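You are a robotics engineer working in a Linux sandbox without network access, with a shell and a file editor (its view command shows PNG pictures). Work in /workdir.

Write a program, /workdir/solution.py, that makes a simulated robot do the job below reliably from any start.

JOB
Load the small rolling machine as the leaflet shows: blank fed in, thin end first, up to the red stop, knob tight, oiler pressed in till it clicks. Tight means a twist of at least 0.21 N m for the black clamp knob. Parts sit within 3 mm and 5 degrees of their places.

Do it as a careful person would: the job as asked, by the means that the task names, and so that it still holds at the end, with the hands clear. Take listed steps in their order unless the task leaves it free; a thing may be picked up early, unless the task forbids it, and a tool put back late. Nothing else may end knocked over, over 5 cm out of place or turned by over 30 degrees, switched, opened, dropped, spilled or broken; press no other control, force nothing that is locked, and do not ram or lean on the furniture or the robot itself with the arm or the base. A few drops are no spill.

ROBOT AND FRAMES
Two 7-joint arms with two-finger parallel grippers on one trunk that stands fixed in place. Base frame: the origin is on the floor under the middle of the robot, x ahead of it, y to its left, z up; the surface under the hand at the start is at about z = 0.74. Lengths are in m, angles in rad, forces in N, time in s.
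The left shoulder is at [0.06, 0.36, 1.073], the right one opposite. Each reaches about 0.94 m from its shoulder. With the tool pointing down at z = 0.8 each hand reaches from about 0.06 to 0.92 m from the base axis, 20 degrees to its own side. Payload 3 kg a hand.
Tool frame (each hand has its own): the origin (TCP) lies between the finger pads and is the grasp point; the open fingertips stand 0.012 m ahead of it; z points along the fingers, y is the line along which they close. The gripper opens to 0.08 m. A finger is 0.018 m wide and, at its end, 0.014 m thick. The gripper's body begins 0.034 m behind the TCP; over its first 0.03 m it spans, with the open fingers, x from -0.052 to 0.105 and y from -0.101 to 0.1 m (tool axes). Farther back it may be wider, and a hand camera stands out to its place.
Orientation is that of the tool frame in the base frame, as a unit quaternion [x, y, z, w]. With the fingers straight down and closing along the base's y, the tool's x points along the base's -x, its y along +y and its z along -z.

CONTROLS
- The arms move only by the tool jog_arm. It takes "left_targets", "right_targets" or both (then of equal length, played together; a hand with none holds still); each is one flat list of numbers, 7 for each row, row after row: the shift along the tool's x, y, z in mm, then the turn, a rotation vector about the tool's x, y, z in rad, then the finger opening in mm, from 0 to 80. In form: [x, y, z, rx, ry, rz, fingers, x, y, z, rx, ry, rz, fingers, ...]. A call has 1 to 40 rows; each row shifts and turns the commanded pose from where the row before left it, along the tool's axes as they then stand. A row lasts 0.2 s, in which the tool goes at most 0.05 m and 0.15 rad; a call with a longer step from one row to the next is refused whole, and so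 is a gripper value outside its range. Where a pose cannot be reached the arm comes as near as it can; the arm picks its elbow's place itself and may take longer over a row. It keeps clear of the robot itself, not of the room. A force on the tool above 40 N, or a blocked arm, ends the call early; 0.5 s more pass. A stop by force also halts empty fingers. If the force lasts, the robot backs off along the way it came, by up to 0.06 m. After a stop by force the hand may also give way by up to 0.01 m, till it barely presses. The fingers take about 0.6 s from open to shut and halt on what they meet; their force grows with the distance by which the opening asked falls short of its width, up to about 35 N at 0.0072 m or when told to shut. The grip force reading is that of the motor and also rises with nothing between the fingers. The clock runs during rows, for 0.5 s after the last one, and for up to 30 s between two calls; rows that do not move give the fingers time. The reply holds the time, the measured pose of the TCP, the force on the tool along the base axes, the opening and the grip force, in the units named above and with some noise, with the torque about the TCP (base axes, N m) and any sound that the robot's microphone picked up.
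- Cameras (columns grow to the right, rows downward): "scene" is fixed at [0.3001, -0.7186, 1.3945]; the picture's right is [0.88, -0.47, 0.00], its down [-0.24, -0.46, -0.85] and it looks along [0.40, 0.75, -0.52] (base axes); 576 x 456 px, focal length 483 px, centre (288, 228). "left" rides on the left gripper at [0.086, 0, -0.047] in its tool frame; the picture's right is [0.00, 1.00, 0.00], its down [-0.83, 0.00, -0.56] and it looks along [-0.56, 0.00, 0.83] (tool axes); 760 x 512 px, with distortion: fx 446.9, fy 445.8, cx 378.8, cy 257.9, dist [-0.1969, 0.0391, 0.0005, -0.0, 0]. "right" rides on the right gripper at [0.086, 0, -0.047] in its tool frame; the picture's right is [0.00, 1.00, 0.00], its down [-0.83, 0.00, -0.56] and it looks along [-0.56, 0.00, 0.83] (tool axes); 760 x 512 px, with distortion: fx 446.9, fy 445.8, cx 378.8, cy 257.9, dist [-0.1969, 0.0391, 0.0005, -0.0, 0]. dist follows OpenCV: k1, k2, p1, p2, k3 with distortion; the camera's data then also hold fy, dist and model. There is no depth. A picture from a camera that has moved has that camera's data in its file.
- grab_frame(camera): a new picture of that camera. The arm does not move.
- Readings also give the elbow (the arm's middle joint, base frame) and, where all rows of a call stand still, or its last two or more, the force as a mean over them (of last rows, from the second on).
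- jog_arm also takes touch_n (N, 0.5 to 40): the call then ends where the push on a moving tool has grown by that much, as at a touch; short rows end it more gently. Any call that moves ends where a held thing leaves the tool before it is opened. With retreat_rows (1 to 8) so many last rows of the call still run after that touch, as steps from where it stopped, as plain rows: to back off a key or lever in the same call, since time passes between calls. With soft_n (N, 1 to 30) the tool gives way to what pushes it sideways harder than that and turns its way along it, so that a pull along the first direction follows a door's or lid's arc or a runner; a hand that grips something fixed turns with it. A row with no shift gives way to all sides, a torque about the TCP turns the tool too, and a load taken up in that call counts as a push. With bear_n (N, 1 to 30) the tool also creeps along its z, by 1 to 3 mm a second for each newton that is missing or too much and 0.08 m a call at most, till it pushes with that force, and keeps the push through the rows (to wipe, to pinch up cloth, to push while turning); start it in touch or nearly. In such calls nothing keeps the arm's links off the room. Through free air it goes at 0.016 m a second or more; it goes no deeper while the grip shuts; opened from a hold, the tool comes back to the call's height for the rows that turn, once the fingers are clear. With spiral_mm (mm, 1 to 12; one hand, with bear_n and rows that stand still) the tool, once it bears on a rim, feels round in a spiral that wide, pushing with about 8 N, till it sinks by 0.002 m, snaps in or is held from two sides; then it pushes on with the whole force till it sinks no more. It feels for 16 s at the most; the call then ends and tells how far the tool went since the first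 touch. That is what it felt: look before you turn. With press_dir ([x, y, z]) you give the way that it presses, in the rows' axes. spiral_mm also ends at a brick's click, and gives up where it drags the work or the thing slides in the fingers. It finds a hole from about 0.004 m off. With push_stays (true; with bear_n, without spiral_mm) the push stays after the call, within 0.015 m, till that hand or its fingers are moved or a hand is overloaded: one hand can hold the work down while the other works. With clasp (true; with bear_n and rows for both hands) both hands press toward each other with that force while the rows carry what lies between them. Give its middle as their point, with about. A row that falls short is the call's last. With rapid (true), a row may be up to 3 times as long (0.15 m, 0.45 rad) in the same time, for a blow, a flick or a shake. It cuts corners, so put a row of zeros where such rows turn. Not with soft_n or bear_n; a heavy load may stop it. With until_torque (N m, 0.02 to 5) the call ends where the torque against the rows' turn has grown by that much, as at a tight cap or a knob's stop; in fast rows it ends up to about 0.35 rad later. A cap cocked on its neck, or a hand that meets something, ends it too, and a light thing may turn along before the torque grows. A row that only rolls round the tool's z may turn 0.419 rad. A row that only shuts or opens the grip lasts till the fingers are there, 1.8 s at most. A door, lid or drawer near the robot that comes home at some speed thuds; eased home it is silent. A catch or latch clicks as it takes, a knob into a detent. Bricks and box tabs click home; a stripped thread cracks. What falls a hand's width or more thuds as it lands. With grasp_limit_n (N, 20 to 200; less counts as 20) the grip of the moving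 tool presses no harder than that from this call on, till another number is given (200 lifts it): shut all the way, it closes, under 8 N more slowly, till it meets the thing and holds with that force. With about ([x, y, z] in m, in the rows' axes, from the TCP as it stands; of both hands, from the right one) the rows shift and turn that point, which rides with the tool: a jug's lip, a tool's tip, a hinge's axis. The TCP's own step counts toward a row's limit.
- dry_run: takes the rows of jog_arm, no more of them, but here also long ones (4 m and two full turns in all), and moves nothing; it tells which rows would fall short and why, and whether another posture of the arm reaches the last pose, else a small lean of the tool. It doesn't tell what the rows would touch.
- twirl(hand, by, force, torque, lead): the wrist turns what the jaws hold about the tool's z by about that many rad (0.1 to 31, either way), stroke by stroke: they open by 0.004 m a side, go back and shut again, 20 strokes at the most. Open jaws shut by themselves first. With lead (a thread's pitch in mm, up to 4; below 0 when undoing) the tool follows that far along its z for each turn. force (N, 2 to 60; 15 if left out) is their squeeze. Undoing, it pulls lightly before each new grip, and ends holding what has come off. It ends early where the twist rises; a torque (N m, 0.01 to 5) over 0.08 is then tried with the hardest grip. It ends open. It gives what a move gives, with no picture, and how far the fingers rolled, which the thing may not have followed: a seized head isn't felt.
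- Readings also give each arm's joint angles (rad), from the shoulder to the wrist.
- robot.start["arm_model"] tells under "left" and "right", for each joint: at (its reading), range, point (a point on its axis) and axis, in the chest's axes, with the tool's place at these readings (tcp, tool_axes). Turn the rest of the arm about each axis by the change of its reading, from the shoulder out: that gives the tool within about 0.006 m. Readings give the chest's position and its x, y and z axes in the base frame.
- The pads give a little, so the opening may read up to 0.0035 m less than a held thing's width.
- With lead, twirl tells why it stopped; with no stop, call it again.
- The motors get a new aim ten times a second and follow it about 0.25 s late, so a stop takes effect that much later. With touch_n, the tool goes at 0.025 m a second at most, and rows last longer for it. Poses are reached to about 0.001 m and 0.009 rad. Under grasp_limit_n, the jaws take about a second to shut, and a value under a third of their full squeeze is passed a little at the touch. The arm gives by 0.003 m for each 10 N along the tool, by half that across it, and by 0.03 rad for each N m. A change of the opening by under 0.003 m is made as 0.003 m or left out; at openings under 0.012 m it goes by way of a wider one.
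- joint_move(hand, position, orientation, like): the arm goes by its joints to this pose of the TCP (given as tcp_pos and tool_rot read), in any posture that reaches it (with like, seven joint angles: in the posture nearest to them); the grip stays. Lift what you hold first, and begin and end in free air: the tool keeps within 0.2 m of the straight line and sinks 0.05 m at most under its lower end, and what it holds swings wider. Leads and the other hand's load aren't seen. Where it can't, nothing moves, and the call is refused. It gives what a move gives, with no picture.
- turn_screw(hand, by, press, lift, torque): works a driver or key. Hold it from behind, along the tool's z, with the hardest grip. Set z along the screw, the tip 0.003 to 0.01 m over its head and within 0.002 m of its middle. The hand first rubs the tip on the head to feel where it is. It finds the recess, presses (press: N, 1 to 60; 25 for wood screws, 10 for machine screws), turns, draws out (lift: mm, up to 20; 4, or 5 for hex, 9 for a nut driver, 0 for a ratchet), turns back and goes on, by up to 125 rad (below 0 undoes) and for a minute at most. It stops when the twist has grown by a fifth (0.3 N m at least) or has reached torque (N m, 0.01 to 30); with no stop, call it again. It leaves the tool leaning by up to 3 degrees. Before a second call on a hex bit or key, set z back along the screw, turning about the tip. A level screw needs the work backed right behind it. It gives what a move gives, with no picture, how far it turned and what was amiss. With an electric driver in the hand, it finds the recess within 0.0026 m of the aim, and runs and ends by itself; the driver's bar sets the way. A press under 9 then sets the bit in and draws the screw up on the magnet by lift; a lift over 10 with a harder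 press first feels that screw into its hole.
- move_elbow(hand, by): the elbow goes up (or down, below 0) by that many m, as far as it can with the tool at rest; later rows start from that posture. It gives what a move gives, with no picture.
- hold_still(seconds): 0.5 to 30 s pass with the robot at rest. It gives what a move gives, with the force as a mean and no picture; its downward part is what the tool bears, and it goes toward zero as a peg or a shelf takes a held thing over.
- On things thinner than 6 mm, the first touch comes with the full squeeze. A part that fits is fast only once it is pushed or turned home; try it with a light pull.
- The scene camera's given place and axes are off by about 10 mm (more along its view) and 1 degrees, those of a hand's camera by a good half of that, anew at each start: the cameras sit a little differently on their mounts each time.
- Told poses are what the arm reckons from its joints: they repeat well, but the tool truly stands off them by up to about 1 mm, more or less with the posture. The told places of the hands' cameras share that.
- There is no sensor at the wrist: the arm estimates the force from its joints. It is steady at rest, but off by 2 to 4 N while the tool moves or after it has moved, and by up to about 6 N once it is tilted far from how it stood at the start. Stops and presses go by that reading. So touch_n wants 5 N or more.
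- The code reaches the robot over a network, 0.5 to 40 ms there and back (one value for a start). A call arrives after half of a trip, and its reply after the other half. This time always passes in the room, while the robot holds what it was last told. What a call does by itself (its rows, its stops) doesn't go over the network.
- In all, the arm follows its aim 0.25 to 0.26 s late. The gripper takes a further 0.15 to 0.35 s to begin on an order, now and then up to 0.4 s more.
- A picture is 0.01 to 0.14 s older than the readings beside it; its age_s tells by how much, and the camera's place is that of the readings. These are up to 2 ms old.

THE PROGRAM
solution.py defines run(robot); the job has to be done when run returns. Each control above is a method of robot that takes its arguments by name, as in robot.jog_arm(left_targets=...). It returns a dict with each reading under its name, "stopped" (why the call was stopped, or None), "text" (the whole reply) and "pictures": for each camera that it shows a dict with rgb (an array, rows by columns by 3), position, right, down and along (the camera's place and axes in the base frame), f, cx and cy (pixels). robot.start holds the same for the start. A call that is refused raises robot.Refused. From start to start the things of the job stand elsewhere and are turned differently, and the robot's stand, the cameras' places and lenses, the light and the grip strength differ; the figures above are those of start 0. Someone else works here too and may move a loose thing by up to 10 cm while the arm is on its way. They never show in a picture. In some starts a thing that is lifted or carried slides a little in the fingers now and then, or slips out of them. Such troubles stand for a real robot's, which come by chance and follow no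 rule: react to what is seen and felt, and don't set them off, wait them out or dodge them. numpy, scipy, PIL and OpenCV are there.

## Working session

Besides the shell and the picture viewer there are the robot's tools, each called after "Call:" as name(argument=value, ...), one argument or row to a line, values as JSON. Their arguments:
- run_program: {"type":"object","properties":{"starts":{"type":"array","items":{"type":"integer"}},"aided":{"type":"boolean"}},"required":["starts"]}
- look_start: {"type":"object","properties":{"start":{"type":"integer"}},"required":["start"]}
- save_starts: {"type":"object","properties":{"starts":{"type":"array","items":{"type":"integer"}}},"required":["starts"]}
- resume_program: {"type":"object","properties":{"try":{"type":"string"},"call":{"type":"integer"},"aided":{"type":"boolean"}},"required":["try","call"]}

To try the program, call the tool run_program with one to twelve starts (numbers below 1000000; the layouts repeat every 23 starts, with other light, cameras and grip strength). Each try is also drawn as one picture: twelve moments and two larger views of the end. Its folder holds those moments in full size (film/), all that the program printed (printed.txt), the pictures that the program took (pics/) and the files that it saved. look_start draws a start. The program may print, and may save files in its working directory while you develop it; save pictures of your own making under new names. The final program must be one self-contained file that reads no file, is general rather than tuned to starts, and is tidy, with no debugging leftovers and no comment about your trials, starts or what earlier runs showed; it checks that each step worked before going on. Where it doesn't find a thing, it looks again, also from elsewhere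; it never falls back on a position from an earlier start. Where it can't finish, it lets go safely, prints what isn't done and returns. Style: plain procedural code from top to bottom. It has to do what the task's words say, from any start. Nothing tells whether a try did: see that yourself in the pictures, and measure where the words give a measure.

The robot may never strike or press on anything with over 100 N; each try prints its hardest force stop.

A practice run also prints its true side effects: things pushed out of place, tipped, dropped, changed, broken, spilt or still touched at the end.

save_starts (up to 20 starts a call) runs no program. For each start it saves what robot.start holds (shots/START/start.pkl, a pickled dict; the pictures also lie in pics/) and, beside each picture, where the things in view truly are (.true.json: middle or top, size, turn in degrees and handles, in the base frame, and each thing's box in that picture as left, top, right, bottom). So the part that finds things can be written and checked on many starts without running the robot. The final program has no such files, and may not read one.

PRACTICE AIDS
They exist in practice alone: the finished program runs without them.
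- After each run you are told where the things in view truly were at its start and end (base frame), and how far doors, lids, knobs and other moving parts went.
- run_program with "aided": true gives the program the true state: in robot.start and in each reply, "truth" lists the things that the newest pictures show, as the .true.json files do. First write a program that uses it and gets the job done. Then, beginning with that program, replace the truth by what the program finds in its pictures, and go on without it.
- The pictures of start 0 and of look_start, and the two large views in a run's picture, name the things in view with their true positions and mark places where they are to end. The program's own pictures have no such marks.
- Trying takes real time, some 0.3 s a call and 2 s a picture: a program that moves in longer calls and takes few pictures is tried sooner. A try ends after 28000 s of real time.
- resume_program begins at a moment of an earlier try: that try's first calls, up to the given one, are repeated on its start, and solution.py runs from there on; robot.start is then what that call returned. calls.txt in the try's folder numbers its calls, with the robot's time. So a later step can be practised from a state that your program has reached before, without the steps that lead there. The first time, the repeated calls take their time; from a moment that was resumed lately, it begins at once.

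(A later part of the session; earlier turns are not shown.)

```bash
cd /workdir; wc -l src/*.py; cat tools/build.sh; cat dev/hook_log.py dev/hook_r.py; cat src/10_geom.py src/20_models.py
```

```text
   204 src/10_geom.py
   119 src/20_models.py
   273 src/30_see.py
   149 src/40_room.py
   165 src/50_move.py
   251 src/60_find.py
   208 src/70_plan.py
   427 src/80_act.py
   227 src/85_steps.py
   194 src/90_job.py
  2217 total
#!/bin/bash
# usage: build.sh [dev hook files...]  -> solution.py
cd /workdir; cat src/*.py "$@" > solution.py; python -c "import ast;ast.parse(open('solution.py').read())" && wc -l solution.py


import pickle as _pk, time as _tm
np.set_printoptions(suppress=True, precision=2, linewidth=200)
_N = [0]
_make_view = make_view
def make_view(hand, picture, tool, opening):
    v = _make_view(hand, picture, tool, opening)
    v["n"] = _N[0]
    pic = dict(picture); pic["rgb"] = cv2.imencode(".png", np.asarray(picture["rgb"]))[1]
    _pk.dump(dict(hand=hand, picture=pic, tool=tool, opening=opening, MOUNT=MOUNT, SCENE=SCENE, PARTS=PARTS, HELD=HELD, BENCH_TINT=BENCH_TINT, JAWS=JAWS, SHOULDER=SHOULDER, LAST_SEEN=LAST_SEEN, AIM=AIM, DONE=DONE, t=LINK["reply"]["t"]), open("v%03d.pkl" % _N[0], "wb"))
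    log("   [view %d %s]" % (_N[0], hand))
    _N[0] += 1
    return v


def log(*a):
    with open("log.txt", "a") as f:
        print("%6.1f #%d" % (LINK["reply"]["t"], len(_N) - 1), *a, file=f)


def p6(P):
    return np.r_[P[:3, 3], np.degrees(rotvec(P))]


_order = order
def order(control, **k):
    r = _order(control, **k)
    _N.append(0)
    extra = [l for l in r["text"].split("\n") if not l.startswith(("t:", "left_", "right_", "chest", "left joints allow", "right joints allow", "stops so far"))]
    if extra: log("      ~", control, " | ".join(extra).replace("the force on the tool changed by as much as was asked; the commanded pose now lies on the row's line, as far along as the tool got", "TOUCH")[:400], [x for x in r if not x.startswith(("left_", "right_", "chest", "left joints", "right joints", "stopped in")) and x not in ("t", "text", "stopped", "pictures", "truth", "stops so far")])
    return r


_snap = snap
def snap(hand):
    r = LINK["robot"].grab_frame(camera=hand)
    _N.append(0)
    v = make_view(hand, r["pictures"][hand], tool_pose(hand), width(hand))
    if "truth" in r:
        T = r["truth"]
        _pk.dump(T, open("t%03d.pkl" % v["n"], "wb"))
    return v


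def mark_(what):
    _pk.dump(dict(MOUNT=MOUNT, SCENE=SCENE, PARTS=PARTS, HELD=HELD, BENCH_TINT=BENCH_TINT, JAWS=JAWS, SHOULDER=SHOULDER, LAST_SEEN=LAST_SEEN, AIM=AIM, DONE=DONE), open("s%03d.pkl" % (len(_N) - 1), "wb"))
    log("=====", what, "call", len(_N) - 1)


def restore(robot, f, call=0):
    d = _pk.load(open(f, "rb"))
    for k in ("MOUNT", "SCENE", "PARTS", "HELD", "BENCH_TINT", "JAWS", "SHOULDER", "AIM", "LAST_SEEN"):
        if k in d:
            globals()[k].clear(); globals()[k].update(d[k])
    DONE[:] = d.get("DONE", [])
    LINK.update(robot=robot, reply=robot.start)
    if not AIM:
        AIM.update({h: tool_pose(h) for h in JAWS})
    if not SHOULDER:
        SHOULDER.update(left=np.array([60, 360, 1073.]), right=np.array([60, -360, 1073.]))
    for h in HELD: JAWS[h] = 0.0
    _N.extend([0] * call)


def glob_(run, f):
    import glob
    return glob.glob("/workdir/runs/%s*/%s" % (run, f))[0]


def run(robot):
    run_, call = open("/workdir/dev/resume.txt").read().split()
    restore(robot, glob_(run_, "s%03d.pkl" % int(call)), int(call))
    load_machine()
from itertools import product

import cv2
import numpy as np
from scipy import ndimage
from scipy.spatial import ConvexHull
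from scipy.spatial.transform import Rotation

# ---------------------------------------------------------------- poses (4 x 4, lengths in mm)

EX, EY, EZ = np.eye(3)


def unit(v):
    return np.asarray(v, float) / np.linalg.norm(v)


def frame(place=(0, 0, 0), axes=np.eye(3)):
    pose = np.eye(4)
    pose[:3, :3], pose[:3, 3] = axes, place
    return pose


def shift(x, y, z):
    return frame((x, y, z))


def rot(vector):
    return cv2.Rodrigues(np.asarray(vector, float).copy())[0]


def rotvec(axes):
    return Rotation.from_matrix(axes[:3, :3]).as_rotvec()


def turn(axis, degrees):
    return frame(axes=rot(unit(axis) * np.radians(degrees)))


def inv(pose):
    return frame(-pose[:3, :3].T @ pose[:3, 3], pose[:3, :3].T)


def carry(pose, points):
    return np.asarray(points, float) @ pose[:3, :3].T + pose[:3, 3]


def nudged(pose, step):
    """The pose after a shift and a turn (six numbers) in its own axes."""
    return pose @ frame(step[:3], rot(step[3:]))


def raised(pose, by):
    return shift(0, 0, by) @ pose


def spun(pose, centre, angles):
    """The pose turned by each of these angles about the vertical through the centre."""
    return np.array([frame(centre) @ turn(EZ, angle) @ frame(-centre) @ pose for angle in angles])


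def angle_between(a, b):
    return np.degrees(np.arccos(np.clip(unit(a) @ unit(b), -1, 1)))


def upright(pose, own_axis, direction):
    """The pose turned about its origin, by the least angle, till its own axis has that direction."""
    now = pose[:3, :3] @ own_axis
    axis = np.cross(now, direction)
    if np.linalg.norm(axis) < 1e-9:
        return pose.copy()
    return frame(pose[:3, 3], turn(axis, angle_between(now, direction))[:3, :3] @ pose[:3, :3])


# ---------------------------------------------------------------- shapes made of convex solids

def solid(corners, fitted=True):
    """A convex solid. The edges of a fitted one are looked for in the pictures."""
    corners = np.asarray(corners, float)
    hull = ConvexHull(corners)
    edges = []
    for i, triangle in enumerate(hull.simplices):
        for k, j in enumerate(hull.neighbors[i]):
            a, b = hull.equations[i, :3], hull.equations[j, :3]
            if fitted and j > i and a @ b < 0.99999:
                edges.append((*corners[np.delete(triangle, k)], a, b))
    first = np.unique(hull.equations.round(4) + 0.0, axis=0, return_index=True)[1]
    return {"corners": corners, "planes": hull.equations[first], "edges": edges,
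            "triangles": corners[hull.simplices], "middle": corners.mean(0), "clear": False, "dull": False,
            "radius": np.linalg.norm(corners - corners.mean(0), axis=1).max() + 2}


def dull(part):
    """A solid whose faces look alike, so that only its outline shows."""
    return {**part, "dull": True}


def block(x0, x1, y0, y1, z0, z1, fitted=True):
    return solid([(x, y, z) for x in (x0, x1) for y in (y0, y1) for z in (z0, z1)], fitted)


def prism(outline, y0, y1, fitted=True):
    """An outline in x and z, drawn out along y."""
    return solid([(x, y, z) for x, z in outline for y in (y0, y1)], fitted)


def ring(centre, axis, radius, count=24):
    u = unit(np.cross(axis, EX if abs(axis[0]) < 0.9 else EY))
    angles = np.arange(count) * 2 * np.pi / count
    return centre + radius * (np.outer(np.cos(angles), u) + np.outer(np.sin(angles), np.cross(axis, u)))


def lathe(origin, axis, profile, fitted=True, count=24):
    """A turned solid; the profile lists (distance along the axis, radius)."""
    return solid(np.vstack([ring(np.add(origin, axis * s), axis, r, count) for s, r in profile]), fitted)


def vee(x, half, notch, apex, y0, y1, z0, z1, fitted=True):
    """The two halves of a block with a V notch along y."""
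    return [prism([(x, z0), (x + s * half, z0), (x + s * half, z1), (x + s * notch, z1), (x, apex)], y0, y1, fitted)
            for s in (-1, 1)]


def mark(points, normal):
    """A closed line on a face: the rim of a pocket, a hole or a screw head."""
    points = np.asarray(points, float)
    return [(a, b, normal, normal) for a, b in zip(points, np.roll(points, -1, 0))]


def pocket(x, y, z, dx, dy):
    return mark([(x + a * dx / 2, y + b * dy / 2, z) for a, b in ((-1, -1), (1, -1), (1, 1), (-1, 1))], EZ)


def hole(centre, axis, radius):
    return mark(ring(np.array(centre, float), axis, radius, 16), axis)


def depth_in(model, points):
    """How deep each point lies in the model's solids; below 0 outside them."""
    over = points @ model["planes"][:, :3].T + model["planes"][:, 3]
    return -np.maximum.reduceat(over, model["firsts"], axis=1).min(1)


def make_model(solids, marks=(), spacing=2.0):
    """Gathers solids into one rigid thing, with points spread along its edges and over its faces."""
    model = {"solids": solids, "planes": np.vstack([s["planes"] for s in solids]),
             "firsts": np.cumsum([0] + [len(s["planes"]) for s in solids[:-1]]),
             "corners": np.vstack([s["corners"] for s in solids]), "slack": 0.4}
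    low, high = model["corners"].min(0), model["corners"].max(0)
    model["middle"], model["radius"] = (low + high) / 2, np.linalg.norm(high - low) / 2
    rows = [np.zeros((0, 13))]
    for source, edges in enumerate([s["edges"] for s in solids] + list(marks)):
        for a, b, n1, n2 in edges:
            count = max(1, round(np.linalg.norm(b - a) / spacing))
            at = a + np.outer((np.arange(count) + 0.5) / count, b - a)
            rows.append(np.hstack([at, np.tile([*unit(b - a), *n1, *n2, source], (count, 1))]))
    rows = np.vstack(rows)
    at, n1, n2 = rows[:, :3], rows[:, 6:9], rows[:, 9:12]
    cosine = (n1 * n2).sum(1, keepdims=True)
    bend = np.maximum(np.sqrt(np.maximum(1 - cosine ** 2, 0)), 1e-6)
    keep = depth_in(model, at) < 0.2
    for a, b in ((n1, n2), (n2, n1)):
        beyond = at + 0.4 * (b - a * cosine) / bend
        flush = (depth_in(model, beyond - 0.05 * a) > 0) & (depth_in(model, beyond + 0.05 * a) < 0)
        keep &= ~flush | (bend[:, 0] < 0.01)
    rows = rows[keep]
    outline_only = np.isin(rows[:, 12], [i for i, part in enumerate(solids) if part["dull"]])
    model.update(at=rows[:, :3], way=rows[:, 3:6], n1=rows[:, 6:9], n2=rows[:, 9:12], source=rows[:, 12],
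                 sharp=((cosine[:, 0] < 0.85) | (bend[:, 0] < 0.01))[keep] & ~outline_only)
    return model


def skin(solids, spacing):
    """Points spread over the faces of some solids."""
    points = []
    for a, b, c in np.vstack([s["triangles"] for s in solids]):
        n = int(np.ceil(max(np.linalg.norm(b - a), np.linalg.norm(c - a), np.linalg.norm(c - b)) / spacing * 1.5))
        u, v = np.nonzero(np.add.outer(np.arange(n + 1), np.arange(n + 1)) <= n)
        points.append(a + np.outer(u / n, b - a) + np.outer(v / n, c - a))
    points = np.vstack(points)
    return points[np.unique(np.round(points / spacing), axis=0, return_index=True)[1]]


def hidden_by(model, pose, points, eye):
    """Which points the model hides from the eye."""
    back = inv(pose)
    points, eye = carry(back, points), carry(back, eye)
    rays = points - eye
    length = np.linalg.norm(rays, axis=1)
    hidden = np.zeros(len(points), bool)
    for part in model["solids"]:
        to_middle = part["middle"] - eye
        along = rays @ to_middle / length
        near = np.nonzero((to_middle @ to_middle - along ** 2 < part["radius"] ** 2) & ~hidden
                          & (along - part["radius"] < length))[0]
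        if len(near) and not part["clear"]:
            rate = rays[near] @ part["planes"][:, :3].T
            rate[np.abs(rate) < 1e-9] = 1e-9
            meet = -(part["planes"][:, :3] @ eye + part["planes"][:, 3] + model["slack"]) / rate
            enter = np.where(rate < 0, meet, 0).max(1)
            hidden[near] = np.maximum(enter, 0) < np.where(rate > 0, meet, 1).min(1).clip(max=1)
    return hidden


# ---------------------------------------------------------------- the things of the job
# The machine's frame lies on the bench top; its y is the way in which the blank is fed.

AXIS_Z, FLOOR_Z = 70.0, 16.0          # heights of the feed axis and of all pockets' floors
RAIL_Z, PLATE_Z = 22.0, 28.0
REST_YS = (-102.0, -198.0)
STUD = np.array([23.0, -258.0, 92.0])
SOCKET = np.array([0.0, -7.0, 109.4])
STOP_Y, GUARD_Y, HOLDER_Y, PUSHER_X = 88.0, 44.0, -20.0, 11.0

MACHINE = make_model([
    block(-35, 48, -301, -22, 0, FLOOR_Z, False),
    block(-33.5, 47.1, -300.1, -23, FLOOR_Z, RAIL_Z, False),
    block(-98, 98, -22, 210, 0, FLOOR_Z, False),
    block(-96, 96, -23.8, 115.8, FLOOR_Z, PLATE_Z),
    block(-90, 90, 118, 208, FLOOR_Z, 118, False),
    dull(block(-93.7, 93.2, 115, 209.3, 117.6, 122.6)),
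    block(-26, 26, HOLDER_Y, 6.1, PLATE_Z, 100.2),
    lathe(SOCKET, EZ, [(-9.2, 8), (0, 8)]),
    lathe(STUD, EZ, [(-76, 3.9), (0, 3.9)]),
    *[lathe((x, 0, AXIS_Z), EY, profile, False, 12) for x in (-42, 42)
      for profile in ([(25, 37), (65, 37)], [(65, 10), (110, 10)], [(109, 19), (118, 19)], [(17, 16), (25, 16)])],
    dull(block(-122, -78, -370.3, -70, 0.4, 4)),
    *vee(-100, 17, 13, 16, -143, -127, 4, 29, False), *vee(-100, 17, 13, 16, -313, -297, 4, 29, False),
    dull(block(-181.1, -128.9, 16.2, 128.1, 0.4, 4)),
    lathe((-155, 38, 0), EZ, [(4, 10.6), (15.5, 10.6)]),
    *vee(-155, 22, 18, 8, 100, 123, 4, 26, False),
], [
    mark([(-33.5, -24, RAIL_Z), (-33.5, -300.1, RAIL_Z), (47.1, -300.1, RAIL_Z), (47.1, -24, RAIL_Z)], EZ)[:3],
    *[pocket(0, y, RAIL_Z, 40.8, 24.8) for y in REST_YS], pocket(PUSHER_X, STUD[1], RAIL_Z, 50.8, 36.8),
    pocket(0, STOP_Y, PLATE_Z, 20.8, 20.8), *[pocket(x, GUARD_Y, PLATE_Z, 5.9, 57.4) for x in (-86.5, 86.5)],
    hole(SOCKET, EZ, 4.4), hole((0, HOLDER_Y, AXIS_Z), -EY, 14.5),
    *[hole((x, y, PLATE_Z + 0.3), EZ, 4.5) for x in (-84, 84) for y in (-10, 102)],
], 3.0)


# Each part's z is its axis or its upright; standing parts have their origin under the foot.
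def turned(*profiles):
    return [lathe((0, 0, 0), EZ, profile) for profile in profiles]


def footed(outline, half, chamfer):
    """A prism along y whose foot is chamfered; the outline lists (x, z), and x = 0 is a cut through the part."""
    foot = [(x - np.sign(x) * chamfer, side * (half - chamfer), 0) for x, z in outline if z == 0 for side in (-1, 1)]
    return solid(foot + [(x, side * half, max(z, chamfer)) for x, z in outline for side in (-1, 1)])


def lobes(profile):
    """A grip with six lobes, as three pairs; the profile lists (height, mean radius)."""
    angles = np.array([-38, -30, -15, -7.5, 0, 7.5, 15, 30, 38])
    bulge = np.where(np.abs(angles) > 30, 0.85, 1 + 0.077 * np.cos(np.radians(6 * angles)))
    return [solid([turn(EZ, a + pair + side)[:3, 0] * radius * b + EZ * z
                   for z, radius in profile for a, b in zip(angles, bulge) for side in (0, 180)]) for pair in (0, 60, 120)]


MODELS = {
    "rest": make_model([footed([(0, 0), (s * 20, 0), (s * 20, 57), (s * 13.3, 57), (0, 43.9)], 11.95, 1.3) for s in (-1, 1)]),
    "stop": make_model([footed([(-9.8, 0), (9.8, 0), (9.8, 88), (-9.8, 88)], 9.8, 2)]
                       + turned([(88, 9), (92, 13), (109.9, 13), (112, 11.1)])),
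    "bush": make_model(turned([(-12, 16.9), (0, 16.9)], [(0, 13), (24.7, 13), (26.2, 11.5)]), [hole((0, 0, -12), -EZ, 11.5)]),
    "blank": make_model(turned([(-150, 6), (-149, 7.05), (126.1, 7.05), (130, 4.4)], [(130, 4.4), (149.1, 4.4), (150, 3.5)])),
    "pusher": make_model([footed([(-25.1, 0), (25.1, 0), (25.1, 68), (-25.1, 68)], 18.05, 1.3),
                          lathe((-11, 0, 54), EY, [(18, 7), (31.1, 7), (34.8, 5.1)])], [hole((12, 0, 68), EZ, 4.8)]),
    "knob": make_model(turned([(0, 8.5), (10, 8.5)]) + lobes([(10, 15.85), (20.8, 15.85), (24, 13.1)])),
    "oiler": make_model(turned([(0, 2.9), (0.8, 3.7), (9.1, 3.7)], [(9.1, 8), (14.2, 8)], [(14.2, 8), (17.1, 12), (20.2, 12)],
                               [(20.2, 11.85), (40.3, 11.85)], [(40.3, 12), (43.4, 12), (46, 4)])),
    "guard": make_model([dull(block(-89.4, 89.4, s * 24.2, s * 27.9, 102, 103.75)) for s in (-1, 1)]
                        + turned([(102, 6.9), (109, 6.9)], [(109, 6.9), (111.8, 11.9), (123.9, 11.9), (126, 10.1)])
                        + [{**dull(pane), "clear": True} for pane in (block(-89.2, -84.25, -27.45, 27.45, 0, 101.7),
                                                                      block(84.25, 89.2, -27.45, 27.45, 0, 101.7),
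                                                                      block(-89, 89, -27.4, 27.4, 97.5, 101.7, False))]),
}

# Each part's colour, with the solids that have it, and into how many like sectors it falls about its z.
PAINT = {"rest": ("green", [0, 1]), "stop": ("red", [0, 1]), "bush": ("gold", [0, 1]), "blank": ("grey", [0, 1]),
         "pusher": ("blue", [0]), "knob": ("black", [1, 2, 3]), "oiler": ("gold", [0, 1, 2, 3, 4]), "guard": ("gold", [0, 1, 3])}
SECTORS = {"rest": 2, "stop": 4, "bush": 36, "blank": 36, "pusher": 1, "knob": 6, "oiler": 36, "guard": 2}

# The ways in which each part can lie, as turns from its upright; the first is how it is laid out.
STANCES = {"rest": [(EX, 0), (EX, 90), (EY, 90), (EX, 180)], "stop": [(EX, 0), (EX, 88), (EX, 180)],
           "bush": [(EX, 99), (EX, 0), (EX, 180)], "blank": [(EX, 90)],
           "pusher": [(EX, 0), (EX, 90), (EY, 90), (EY, -90), (EX, 180), (EX, -65)],
           "knob": [(EX, 0), (EX, 180), (EX, 52)], "oiler": [(EX, 90), (EX, 180)], "guard": [(EX, 0), (EX, 90)]}
STEADY = {"rest": STANCES["rest"][:3], "stop": STANCES["stop"][:2], "pusher": STANCES["pusher"][:4], "bush": STANCES["bush"][:2],
          "knob": STANCES["knob"][:1] + STANCES["knob"][2:], "oiler": STANCES["oiler"][:1],
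          "blank": STANCES["blank"], "guard": STANCES["guard"][:1]}

# Where each part belongs, in the machine's frame and in the leaflet's order.
PLACES = {"front rest": shift(0, REST_YS[0], FLOOR_Z), "rear rest": shift(0, REST_YS[1], FLOOR_Z),
          "stop": shift(0, STOP_Y, FLOOR_Z), "bush": shift(0, HOLDER_Y, AXIS_Z) @ turn(EX, -90),
          "blank": shift(0, STOP_Y - 160, AXIS_Z) @ turn(EX, -90), "pusher": shift(PUSHER_X, STUD[1], FLOOR_Z),
          "knob": shift(*STUD[:2], FLOOR_Z + 68), "oiler": shift(*(SOCKET - 9 * EZ)), "guard": shift(0, GUARD_Y, FLOOR_Z)}

LEAFLET = make_model([prism([(0, 0), (0, 3), (189, 265), (193, 265), (193, 0)], -210, 210)], spacing=5.0)

# The hand in the tool's frame, and one finger with its pad on the plane y = 0.
HAND = make_model([
    solid([(x * a, y * b, z) for a in (-1, 1) for b in (-1, 1)
           for x, y, z in ((17, 95, -34), (20, 101, -42), (21, 102, -100), (32, 32, -98), (16, 100, -126))], False),
    block(-52, -20, -17, 17, -83, -45, False),
    prism([(74, -56), (94, -44), (107, -66), (88, -80)], -14, 14, False),
    prism([(86, -58), (90, -70), (28, -100), (24, -88)], -6, 6, False),
    lathe((0, 0, 0), EZ, [(-150, 48), (-106, 48)], False, 12),
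    block(-30, 30, -90, 90, -152, -106, False),
])
FINGER = make_model([
    block(-9, 9, 0, 14, -6, 12, False),
    solid([(x * a, y, z) for a in (-1, 1)
           for x, y, z in ((9, 0, -6), (9, 14, 0), (10.5, 8, -22), (10.5, 26, -20), (10.5, 8, -34), (10.5, 26.5, -34))], False),
])
FINGER["slack"] = -1.5


# The sharp edges of each finger's black pad, on the side that the camera sees.
PAD_EDGES = [((8.65, 9.5, -4), (8.65, 9.5, 7)), ((-6, 7.8, -6.35), (6, 7.8, -6.35)),
             ((8.55, 3, 9.8), (8.55, 7, 9.8)), ((-8.8, 3, -5.6), (-8.8, 7, -5.6))]
PADS = [make_model([block(-1, 1, 4, 5, 0, 1, False)],
                   [[(*np.multiply(edge, (side, 1, 1)), *[unit((side, 0, -1))] * 2) for edge in PAD_EDGES]], 1.0)
        for side in (1, -1)]
```

```bash
cd /workdir; cat src/30_see.py src/40_room.py
```

```text
# ---------------------------------------------------------------- pictures

MOUNT = {"left": np.eye(4), "right": np.eye(4)}       # how each camera truly sits, against how it is told


def make_view(hand, picture, tool, opening):
    """A hand camera's picture with its place, the fingers that hide a part of it, and its colour slopes."""
    u, _, vt = np.linalg.svd(np.array([picture["right"], picture["down"], picture["along"]], float).T)
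    rgb = cv2.GaussianBlur(picture["rgb"].astype(np.float32), (0, 0), 0.7)
    level = cv2.blur(cv2.dilate(rgb, np.ones((9, 9))) + cv2.erode(rgb, np.ones((9, 9))), (3, 3)) / 2 + 25
    gx, gy = (cv2.Sobel(rgb, cv2.CV_32F, *d, scale=1 / 8) / level for d in ((1, 0), (0, 1)))
    return {"hand": hand, "told": frame(np.array(picture["position"]) * 1000, u @ vt), "off": np.eye(4),
            "focal": np.array([picture["f"], picture.get("fy", picture["f"])]),
            "centre": np.array([picture["cx"], picture["cy"]]), "dist": np.array(picture["dist"], float),
            "tool": tool, "fingers": [(FINGER, tool @ turn(EZ, a) @ shift(0, opening / 2, 0)) for a in (0, 180)],
            "rgb": rgb, "slopes": np.dstack([(gx * gx).mean(2), (gx * gy).mean(2), (gy * gy).mean(2)])}


def camera(view):
    return view["told"] @ MOUNT[view["hand"]] @ view["off"]


def project(view, points):
    """The pixels of these points, and which of them lie in the picture."""
    local = carry(inv(camera(view)), points)
    depth = np.maximum(local[..., 2], 1.0)
    x, y = (local[..., 0] / depth).clip(-1.5, 1.5), (local[..., 1] / depth).clip(-1.5, 1.5)
    k1, k2, p1, p2, k3 = view["dist"]
    r2 = x * x + y * y
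    bulge = 1 + r2 * (k1 + r2 * (k2 + r2 * k3))
    pixels = np.stack([x * bulge + 2 * p1 * x * y + p2 * (r2 + 2 * x * x),
                       y * bulge + 2 * p2 * x * y + p1 * (r2 + 2 * y * y)], -1) * view["focal"] + view["centre"]
    inside = (local[..., 2] > 20) & (pixels > 4).all(-1) & (pixels < np.array(view["rgb"].shape[1::-1]) - 5).all(-1)
    return pixels, inside


def sample(image, pixels):
    flat = pixels.reshape(-1, 2).astype(np.float32)
    padded = np.resize(flat, (len(flat) // 1024 + 1, 1024, 2)) if len(flat) else np.zeros((1, 1, 2), np.float32)
    values = cv2.remap(image, padded, None, cv2.INTER_LINEAR, borderMode=cv2.BORDER_REPLICATE)
    return values.reshape(-1, *image.shape[2:])[:len(flat)].reshape(pixels.shape[:-1] + image.shape[2:])


def seen_edges(model, pose, view, others):
    """The model's edge points that this view shows: their numbers, places, pixels and normals in the picture."""
    eye = camera(view)[:3, 3]
    to_eye = carry(inv(pose), eye) - model["at"]
    front1, front2 = (to_eye * model["n1"]).sum(1) > 0, (to_eye * model["n2"]).sum(1) > 0
    index = np.nonzero((front1 != front2) | (model["sharp"] & front1))[0]
    points = carry(pose, model["at"][index])
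    pixels, keep = project(view, points)
    for other, other_pose in [(model, pose)] + view["fingers"] + others:
        keep[keep] = ~hidden_by(other, other_pose, points[keep], eye)
    index, points, pixels = index[keep], points[keep], pixels[keep]
    way = project(view, points + model["way"][index] @ pose[:3, :3].T)[0] - pixels
    normals = way[:, ::-1] * (1, -1) / (np.linalg.norm(way, axis=1, keepdims=True) + 1e-9)
    return index, points, pixels, normals


def edge_strength(view, pixels, normals):
    xx, xy, yy = np.moveaxis(sample(view["slopes"], pixels), -1, 0)
    nx, ny = normals[..., 0], normals[..., 1]
    across = np.maximum(xx * nx * nx + 2 * xy * nx * ny + yy * ny * ny, 0)
    return np.sqrt(across) - np.sqrt(np.maximum(xx + yy - across, 0))


def best_slide(view, pixels, normals, slide):
    """The shift of a whole outline, up to slide pixels, that lays most of it on edges."""
    pixels, normals = pixels[::len(pixels) // 400 + 1], normals[::len(pixels) // 400 + 1]
    steps = np.arange(-slide, slide + 1.0)
    strength = edge_strength(view, pixels[:, None] + steps[:, None] * normals[:, None], normals[:, None])
    strength = ndimage.gaussian_filter1d(strength.clip(0, 0.08), 1.0, axis=1)
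    shifts = np.stack(np.meshgrid(steps, steps), -1).reshape(-1, 2)
    shifts = shifts[np.linalg.norm(shifts, axis=1) <= slide]
    gain = strength[np.arange(len(pixels)), np.round(shifts @ normals.T).astype(int) + slide].sum(1)
    return shifts[(gain * (1 - 0.1 * np.linalg.norm(shifts, axis=1) / slide)).argmax()]


def match_edges(model, pose, view, others, reach, slide=0):
    """Looks across each edge point, up to reach pixels, for the edge in the picture.

    Gives the points, the pixels by which a shift of each would move it, its offset and a weight."""
    index, points, pixels, normals = seen_edges(model, pose, view, others)
    slid = best_slide(view, pixels, normals, slide) if slide and len(index) else np.zeros(2)
    steps = np.arange(-reach - 1.0, reach + 2)
    strength = edge_strength(view, (pixels + slid)[:, None] + steps[:, None] * normals[:, None], normals[:, None])
    before, here, after = strength[:, :-2], strength[:, 1:-1], strength[:, 2:]
    merit = np.where((here > before) & (here >= after), np.sqrt(here.clip(0, 0.15)), 0)
    best = (merit * np.exp(-(steps[1:-1] / reach) ** 2)).argmax(1)
    pick = np.arange(len(best)), best
    bend = np.minimum(before[pick] - 2 * here[pick] + after[pick], -1e-9)
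    offset = normals @ slid + steps[1:-1][best] + (0.5 * (before[pick] - after[pick]) / bend).clip(-0.5, 0.5)
    weight = np.where(merit[pick] > 0, ((here[pick] - 0.008) / 0.03).clip(0, 1), 0)
    slope = np.stack([((project(view, points + e)[0] - pixels) * normals).sum(1) for e in np.eye(3)], 1)
    return {"index": index, "points": points, "slope": slope, "offset": offset, "weight": weight}


def twist_rows(found, pose):
    """How the offsets change as the points shift along and turn about the axes of that pose."""
    axes = pose[:3, :3]
    return np.hstack([found["slope"] @ axes, np.cross(found["points"] - pose[:3, 3], found["slope"]) @ axes])


def robust_step(rows, offset, weight, stiffness, drift, scale):
    """The step that removes the offsets, held back by a spring to where the fit began; strays count little."""
    step = np.zeros(rows.shape[1])
    for ease in (8, 3, 1.5, 1, 1):
        w = weight / (1 + ((offset - rows @ step) / (scale * ease)) ** 2) ** 2
        step = np.linalg.solve((rows.T * w) @ rows + np.diag(stiffness), rows.T @ (w * offset) - stiffness * drift)
    return step


def find_mount(hand, views):
    """Sets a camera's mount roughly, by where its pictures show the pads of the open fingers."""
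    views = [v for v in views if v["hand"] == hand]
    MOUNT[hand] = np.eye(4)
    steady = cv2.GaussianBlur(np.median([v["slopes"] for v in views], axis=0), (0, 0), 2.5)
    view = {**views[0], "fingers": [], "slopes": steady}
    fingers = [(pad, pose) for pad, (_, pose) in zip(PADS, views[0]["fingers"])]
    points = np.vstack([carry(pose, pad["at"][::2]) for pad, pose in fingers])
    ways = np.vstack([pad["way"][::2] @ pose[:3, :3].T for pad, pose in fingers])
    shifts = np.mgrid[-21:21.1:1.4, -21:21.1:1.4, -32:32.1:2].reshape(3, -1).T
    points = points - (shifts @ view["told"][:3, :3].T)[:, None]
    pixels, inside = project(view, points)
    along = project(view, points + ways)[0] - pixels
    normals = along[..., ::-1] * (1, -1) / np.linalg.norm(along, axis=-1, keepdims=True)
    gain = (edge_strength(view, pixels, normals).clip(0, 0.1) * inside).sum(1)
    MOUNT[hand] = shift(*shifts[gain.argmax()])


def calibrate(machine, views, others):
    """Fits the machine's pose, both cameras' mounts and each view's small error of pose together."""
    hands = list(MOUNT)
    spread = np.r_[50, 50, 3, 1e-4, 1e-4, 0.1, np.tile([10, 10, 15, 0.012, 0.012, 0.012], 2),
                   np.tile([0.6, 0.6, 0.6, 8e-4, 8e-4, 8e-4], len(views))]
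    for reach, slide in ((3, 20), (3, 12), (3, 6), (3, 3), (3, 0), (2, 0), (2, 0)):
        rows, offset, weight = [], [], []
        for i, view in enumerate(views):
            bare = {**view, "fingers": [], "off": np.eye(4)}
            found = [match_edges(MACHINE, machine, view, others, reach, slide)]
            found += [match_edges(pad, pose, bare, [], reach, slide // 3) for pad, (_, pose) in zip(PADS, view["fingers"])]
            for edges in found:
                row = np.zeros((len(edges["offset"]), len(spread)))
                mount = 6 + 6 * hands.index(view["hand"])
                row[:, mount:mount + 6] = -twist_rows(edges, camera(view))
                if edges is found[0]:
                    row[:, :6], row[:, 18 + 6 * i:24 + 6 * i] = twist_rows(edges, machine), row[:, mount:mount + 6]
                rows.append(row), offset.append(edges["offset"]), weight.append(edges["weight"])
        drift = np.concatenate([np.zeros(6)] + [np.r_[p[:3, 3], rotvec(p)]
                                                for p in [MOUNT[h] for h in hands] + [v["off"] for v in views]])
        step = robust_step(np.vstack(rows), np.concatenate(offset), 0.2 * np.concatenate(weight),
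                           spread ** -2.0, drift, 0.5 + max(reach, slide / 2) / 3).reshape(-1, 6)
        machine = nudged(machine, step[0])
        for hand, change in zip(hands, step[1:3]):
            MOUNT[hand] = nudged(MOUNT[hand], change)
        for view, change in zip(views, step[3:]):
            view["off"] = nudged(view["off"], change)
    return machine


def refine(model, pose, views, others, spread, passes, axes=np.eye(3), pivot=None):
    """Fits a thing's pose to the pictures; spread tells how far it may be off along and about these axes."""
    origin = frame(carry(pose, model["middle"]) if pivot is None else pivot, axes)
    drift = np.zeros(6)
    for reach, slide in passes:
        found = [match_edges(model, pose, v, others, reach, slide) for v in views]
        step = robust_step(np.vstack([twist_rows(f, origin) for f in found]),
                           np.concatenate([f["offset"] for f in found]),
                           0.3 * np.concatenate([f["weight"] for f in found]),
                           np.asarray(spread, float) ** -2, drift, 0.5 + reach / 3)
        moved = nudged(origin, step)
        pose, origin, drift = moved @ inv(origin) @ pose, frame(moved[:3, 3], axes), drift + step
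    return pose


def edge_support(model, pose, views, others):
    """The share of the model's visible edges that the pictures bear out, and how many points were in view."""
    found = [match_edges(model, pose, v, others, 2) for v in views]
    good = np.concatenate([f["weight"] * np.exp(-(f["offset"] / 1.2) ** 2) for f in found])
    return good.sum() / max(len(good), 1), len(good)


# ---------------------------------------------------------------- colours

BENCH_TINT = {}                       # the bench's colour in each camera, against which all others are judged
CELL = 4.0
PLAN_X, PLAN_Y = np.arange(440, 1090, CELL), np.arange(-780, 660, CELL)
PLAN = np.stack(np.meshgrid(PLAN_X, PLAN_Y, indexing="ij"), -1)


def outline_mask(view, things, grow):
    """The pixels that these things cover."""
    mask = np.zeros(view["rgb"].shape[:2], np.uint8)
    for model, pose in things:
        for part in model["solids"]:
            corners = carry(pose, part["corners"])
            if len(corners) <= 12:
                share = np.linspace(0, 1, 7)[:, None, None, None]
                corners = (corners * share + corners[:, None] * (1 - share)).reshape(-1, 3)
            corners = corners[carry(inv(camera(view)), corners)[:, 2] > 10]
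            if len(corners) > 2:
                cv2.fillConvexPoly(mask, cv2.convexHull(project(view, corners)[0].round().astype(np.int32)), 1)
    return cv2.dilate(mask, np.ones((2 * grow + 1,) * 2, np.uint8)) > 0


def colours(view):
    """For each colour of the job, where the picture shows it."""
    if "colours" not in view:
        level = np.log(view["rgb"] + 6)
        tint = np.dstack([level[..., 0] - level[..., 1], level[..., 0] - level[..., 2]])
        free = ~outline_mask(view, view["fingers"], 12)
        if view["hand"] not in BENCH_TINT:
            lit = tint[free & (level[..., 1] > np.percentile(level[..., 1], 30)) & (tint[..., 0] > -0.1)]
            BENCH_TINT[view["hand"]] = np.median(lit[lit[:, 1] > np.percentile(lit[:, 1], 80)], axis=0)
        rg, rb = np.moveaxis(tint - BENCH_TINT[view["hand"]], -1, 0)
        bench = (np.abs(rg) < 0.07) & (np.abs(rb) < 0.15)
        light = level[..., 1] - np.median(level[..., 1][bench] if bench.mean() > 0.02 else level[..., 1])
        red = rg > 0.62
        green = (rg < -0.35) & (rb - rg > -0.12)
        blue = (rb < -0.8) & (rb - rg < -0.33)
        plain = (rb < -0.17) & ~green & ~blue
        view["free"] = free
        view["colours"] = {"red": red, "green": green, "blue": blue, "bench": bench,
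                           "gold": ((rb > 0.25) | (rg > 0.14)) & ~red,
                           "black": plain & (light < -0.55), "grey": plain & (light > -0.7)}
    return view["colours"]


def colour_votes(view, colour, points, blind=None):
    """For each point whether the picture shows that colour there, and whether it can tell."""
    shown = colours(view)[colour]
    pixels, counts = project(view, points)
    column, row = np.moveaxis(np.where(counts[..., None], pixels, 0).round().astype(int), -1, 0)
    counts &= view["free"][row, column] if blind is None else (view["free"] & ~blind)[row, column]
    return shown[row, column] & counts, counts


def plan_view(views, colour, heights, blinds=None):
    """Over the bench, the share of the pictures that show that colour at these heights."""
    points = np.dstack([PLAN, np.broadcast_to(heights, PLAN.shape[:2])])
    votes = [colour_votes(v, colour, points, b) for v, b in zip(views, blinds or [None] * len(views))]
    return (np.sum([v[0] for v in votes], 0) / (np.sum([v[1] for v in votes], 0) + 0.3)).astype(np.float32)


def best_overlay(patches, yaws, z):
    """Where a pattern of rectangles, each on its plan view and with its weight, fits best: the score and the pose."""
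    size = int(max(np.abs(box).max() for _, box, _ in patches) * 1.2 / CELL) + 2
    x, y = np.meshgrid(*[np.arange(-size, size + 1) * CELL] * 2, indexing="ij")
    best = -np.inf, None
    for yaw in yaws:
        c, s = np.cos(np.radians(yaw)), np.sin(np.radians(yaw))
        u, v = c * x + s * y, c * y - s * x
        score = 0
        for plan, (x0, x1, y0, y1), weight in patches:
            kernel = ((u >= x0) & (u <= x1) & (v >= y0) & (v <= y1)).astype(np.float32)
            score = score + cv2.filter2D(plan, -1, kernel * weight / kernel.sum(), borderType=cv2.BORDER_CONSTANT)
        if score.max() > best[0]:
            best = score.max(), shift(*PLAN[np.unravel_index(score.argmax(), score.shape)], z) @ turn(EZ, yaw)
    return best


def spot_machine(views, bench_z):
    """The machine by its pattern: a bright rail with dark pockets, the dark lid and the black rack beside it."""
    grey, black = (plan_view(views, c, bench_z + RAIL_Z) for c in ("grey", "black"))
    low_bench, low_black = (plan_view(views, c, bench_z + 2) for c in ("bench", "black"))
    lid = plan_view(views, "black", bench_z + 123)
    return best_overlay([(grey, (-30, 44, -180, -120), 0.2), (grey, (-92, -60, -20, 10), 0.1),
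                         *[(black, (-18, 18, y - 10, y + 10), 0.1) for y in (*REST_YS, STUD[1])],
                         (lid, (-88, 88, 120, 205), 0.15), (low_black, (-120, -80, -365, -75), 0.1),
                         (low_black, (-178, -132, 20, 125), 0.1), (low_bench, (-30, 44, -335, -315), 0.05)],
                        range(-12, 13, 3), bench_z)



# ---------------------------------------------------------------- what is known of the room

SCENE = {"bench": 740.0, "top": None, "machine": None, "leaflet": None}
PARTS = {}                            # the pose of each loose part, by its name
LAST_SEEN = {}                        # for a part that has gone missing, where it last was
DONE = []                             # the parts that are fitted
HELD = {}                             # for a hand that holds a part: its name and its pose in the tool's frame
MAP_CORNER, MAP_SIZE = np.array([400.0, -800.0]), (800, 1500)
GAPS = np.array([1, 2, 3, 5, 8, 12, 20])
TRAVEL_Z = 140.0                      # what travels stays this high, above any loose part


def kind(name):
    return name.split()[-1]


def model_of(name):
    return MODELS[kind(name)]


def loose_parts():
    return [name for name in PARTS if name not in DONE]


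def surroundings(*left_out):
    """The things that may hide something or stand in the way, each as its model and its pose."""
    fixed = [(m, SCENE[key]) for m, key in ((MACHINE, "machine"), (LEAFLET, "leaflet")) if SCENE[key] is not None]
    return fixed + [(model_of(name), pose) for name, pose in PARTS.items() if name not in left_out]


def height_map(things):
    """For each mm of the bench, how high these things stand on it."""
    heights = np.zeros(MAP_SIZE, np.float32)
    for model, pose in things:
        for part in model["solids"]:
            corners = carry(pose, part["corners"]) - (*MAP_CORNER, SCENE["bench"])
            low = np.floor(corners[:, :2].min(0)).astype(int).clip(0, MAP_SIZE)
            high = (np.ceil(corners[:, :2].max(0)).astype(int) + 1).clip(0, MAP_SIZE)
            x, y = np.ogrid[low[0]:high[0], low[1]:high[1]]
            top = np.full(high - low, np.inf)
            for a, b, c, d in ConvexHull(corners).equations:
                if c > 1e-3:
                    top = np.minimum(top, (0.3 * np.hypot(a, b) - d - a * x - b * y) / c)
            for a, b, d in ConvexHull(corners[:, :2]).equations:
                top[a * x + b * y + d > 0.3] = 0
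            patch = heights[low[0]:high[0], low[1]:high[1]]
            patch[:] = np.maximum(patch, top)
    return heights


def widened(heights, gap):
    return cv2.dilate(heights, cv2.getStructuringElement(cv2.MORPH_ELLIPSE, (2 * gap + 1,) * 2))


def obstacle_map(things):
    """The height map, widened by each of the gaps."""
    layers = [height_map(things)]
    for step in np.diff(np.r_[0, GAPS]):
        layers.append(widened(layers[-1], int(step)))
    return np.dstack(layers[1:])


def height_at(heights, points):
    cell = np.round(points[..., :2] - MAP_CORNER).astype(int).clip(0, np.array(MAP_SIZE) - 1)
    return heights[cell[..., 0], cell[..., 1]] + SCENE["bench"]


def carry_all(poses, points):
    return points @ poses[:, :3, :3].transpose(0, 2, 1) + poses[:, None, :3, 3]


def gap_of(obstacles, points, headroom):
    """For each set of points, the widest of the gaps that they keep; headroom is the share of it kept from above."""
    spare = (points[..., 2:] - height_at(obstacles, points)).min(-2)
    return np.where(spare >= np.maximum(GAPS * headroom, 0.8), GAPS, 0).max(-1)


# ---------------------------------------------------------------- what the arms can reach

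SHOULDER = {}
ROLL_MIDDLE, ROLL_SWING = {"left": 45.0, "right": -45.0}, 164.0
UPPER_ARM, FOREARM, WRIST_OFFSET, WRIST_BACK = 326.6, 392.8, 88.0, 207.0
DOWN = np.diag([-1.0, 1.0, -1.0, 1.0])
HAND_SKIN, FINGER_SKIN = skin(HAND["solids"], 9.0), skin(FINGER["solids"], 4.0)
HAND_SKIN = HAND_SKIN[depth_in(HAND, HAND_SKIN) < 1]
WRIST_SKIN = np.vstack([ring(-EZ * 66 * np.cos(a), EZ, 66 * np.sin(a), n) for a, n in ((0, 1), (0.5, 8), (1, 14), (1.5, 18))])


def posture(hand, tools):
    """For each tool pose: the reach to spare, the wrist's roll and its bend to spare, and its two joints."""
    z = tools[:, :3, 2]
    back = tools[:, :3, 3] - WRIST_BACK * z
    along = ((back - SHOULDER[hand]) * z).sum(1)
    across = back - SHOULDER[hand] - along[:, None] * z
    radius = np.linalg.norm(across, axis=1)
    out = across / radius[:, None]
    stretch = np.hypot(along, radius - WRIST_OFFSET)
    roll = np.degrees(np.arctan2((out * tools[:, :3, 1]).sum(1), -(out * tools[:, :3, 0]).sum(1)))
    corner = np.arccos(((FOREARM ** 2 + stretch ** 2 - UPPER_ARM ** 2) / (2 * FOREARM * stretch)).clip(-1, 1))
    return {"reach": np.minimum(UPPER_ARM + FOREARM - stretch, stretch - 220),
            "roll": (roll - ROLL_MIDDLE[hand] + 180) % 360 - 180,
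            "bend": np.degrees(np.arctan2(radius - WRIST_OFFSET, along) - corner) + 21,
            "joints": np.stack([back, back - WRIST_OFFSET * out], 1)}


def strain(hand, tools):
    """A cost for each tool pose that grows toward the arm's limits and is endless beyond them."""
    arm = posture(hand, tools)
    spare = np.array([arm["reach"] - 4, ROLL_SWING - 14 - np.abs(arm["roll"]), arm["bend"] - 4])
    cost = (3 * np.exp(-spare.clip(0) / np.array([[14], [14], [8]]))).sum(0)
    return np.where((spare > 0).all(0), cost, np.inf)


def finger_points(opening):
    one = FINGER_SKIN + EY * opening / 2
    return np.vstack([one, one * (1, -1, 1)])


def body_points(hand, tools):
    wrist = posture(hand, tools)["joints"][:, :, None] + WRIST_SKIN
    return np.concatenate([carry_all(tools, HAND_SKIN), wrist.reshape(len(tools), -1, 3)], 1)


def lean_and_yaw(tool):
    """A tool's turn, split into a turn about the vertical and then a lean."""
    level = upright(tool, EZ, -EZ)[:3, :3]
    return rotvec(tool[:3, :3] @ level.T), np.arctan2(-level[0, 1], level[1, 1])


def sweep(hand, start, end):
    """Poses along the straight way between two; the hand turns the way round that its wrist allows."""
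    (lean0, yaw0), (lean1, yaw1) = lean_and_yaw(start), lean_and_yaw(end)
    ways = []
    for swing in (yaw1 - yaw0 + np.pi) % (2 * np.pi) - np.pi + np.array([0, -2 * np.pi, 2 * np.pi]):
        count = int(max(np.linalg.norm(end[:3, 3] - start[:3, 3]) / 42, np.hypot(swing, np.linalg.norm(lean1 - lean0)) / 0.13)) + 1
        ways.append(np.array([frame(start[:3, 3] * (1 - s) + end[:3, 3] * s,
                                    rot(lean0 * (1 - s) + lean1 * s) @ rot(EZ * (yaw0 + swing * s)) @ DOWN[:3, :3])
                              for s in np.linspace(0, 1, count + 1)]))
        if np.abs(np.diff(posture(hand, ways[-1])["roll"])).max() < 180:
            return ways[-1]
    return ways[0]


def line(start, end, stride=42.0, swing=0.13):
    """Poses in even steps from one pose to another, without the first."""
    way, spin = end[:3, 3] - start[:3, 3], rotvec(end[:3, :3] @ start[:3, :3].T)
    count = int(max(np.linalg.norm(way) / stride, np.linalg.norm(spin) / swing)) + 1
    return [frame(start[:3, 3] + way * s, rot(spin * s) @ start[:3, :3]) for s in np.arange(1, count + 1) / count]
```

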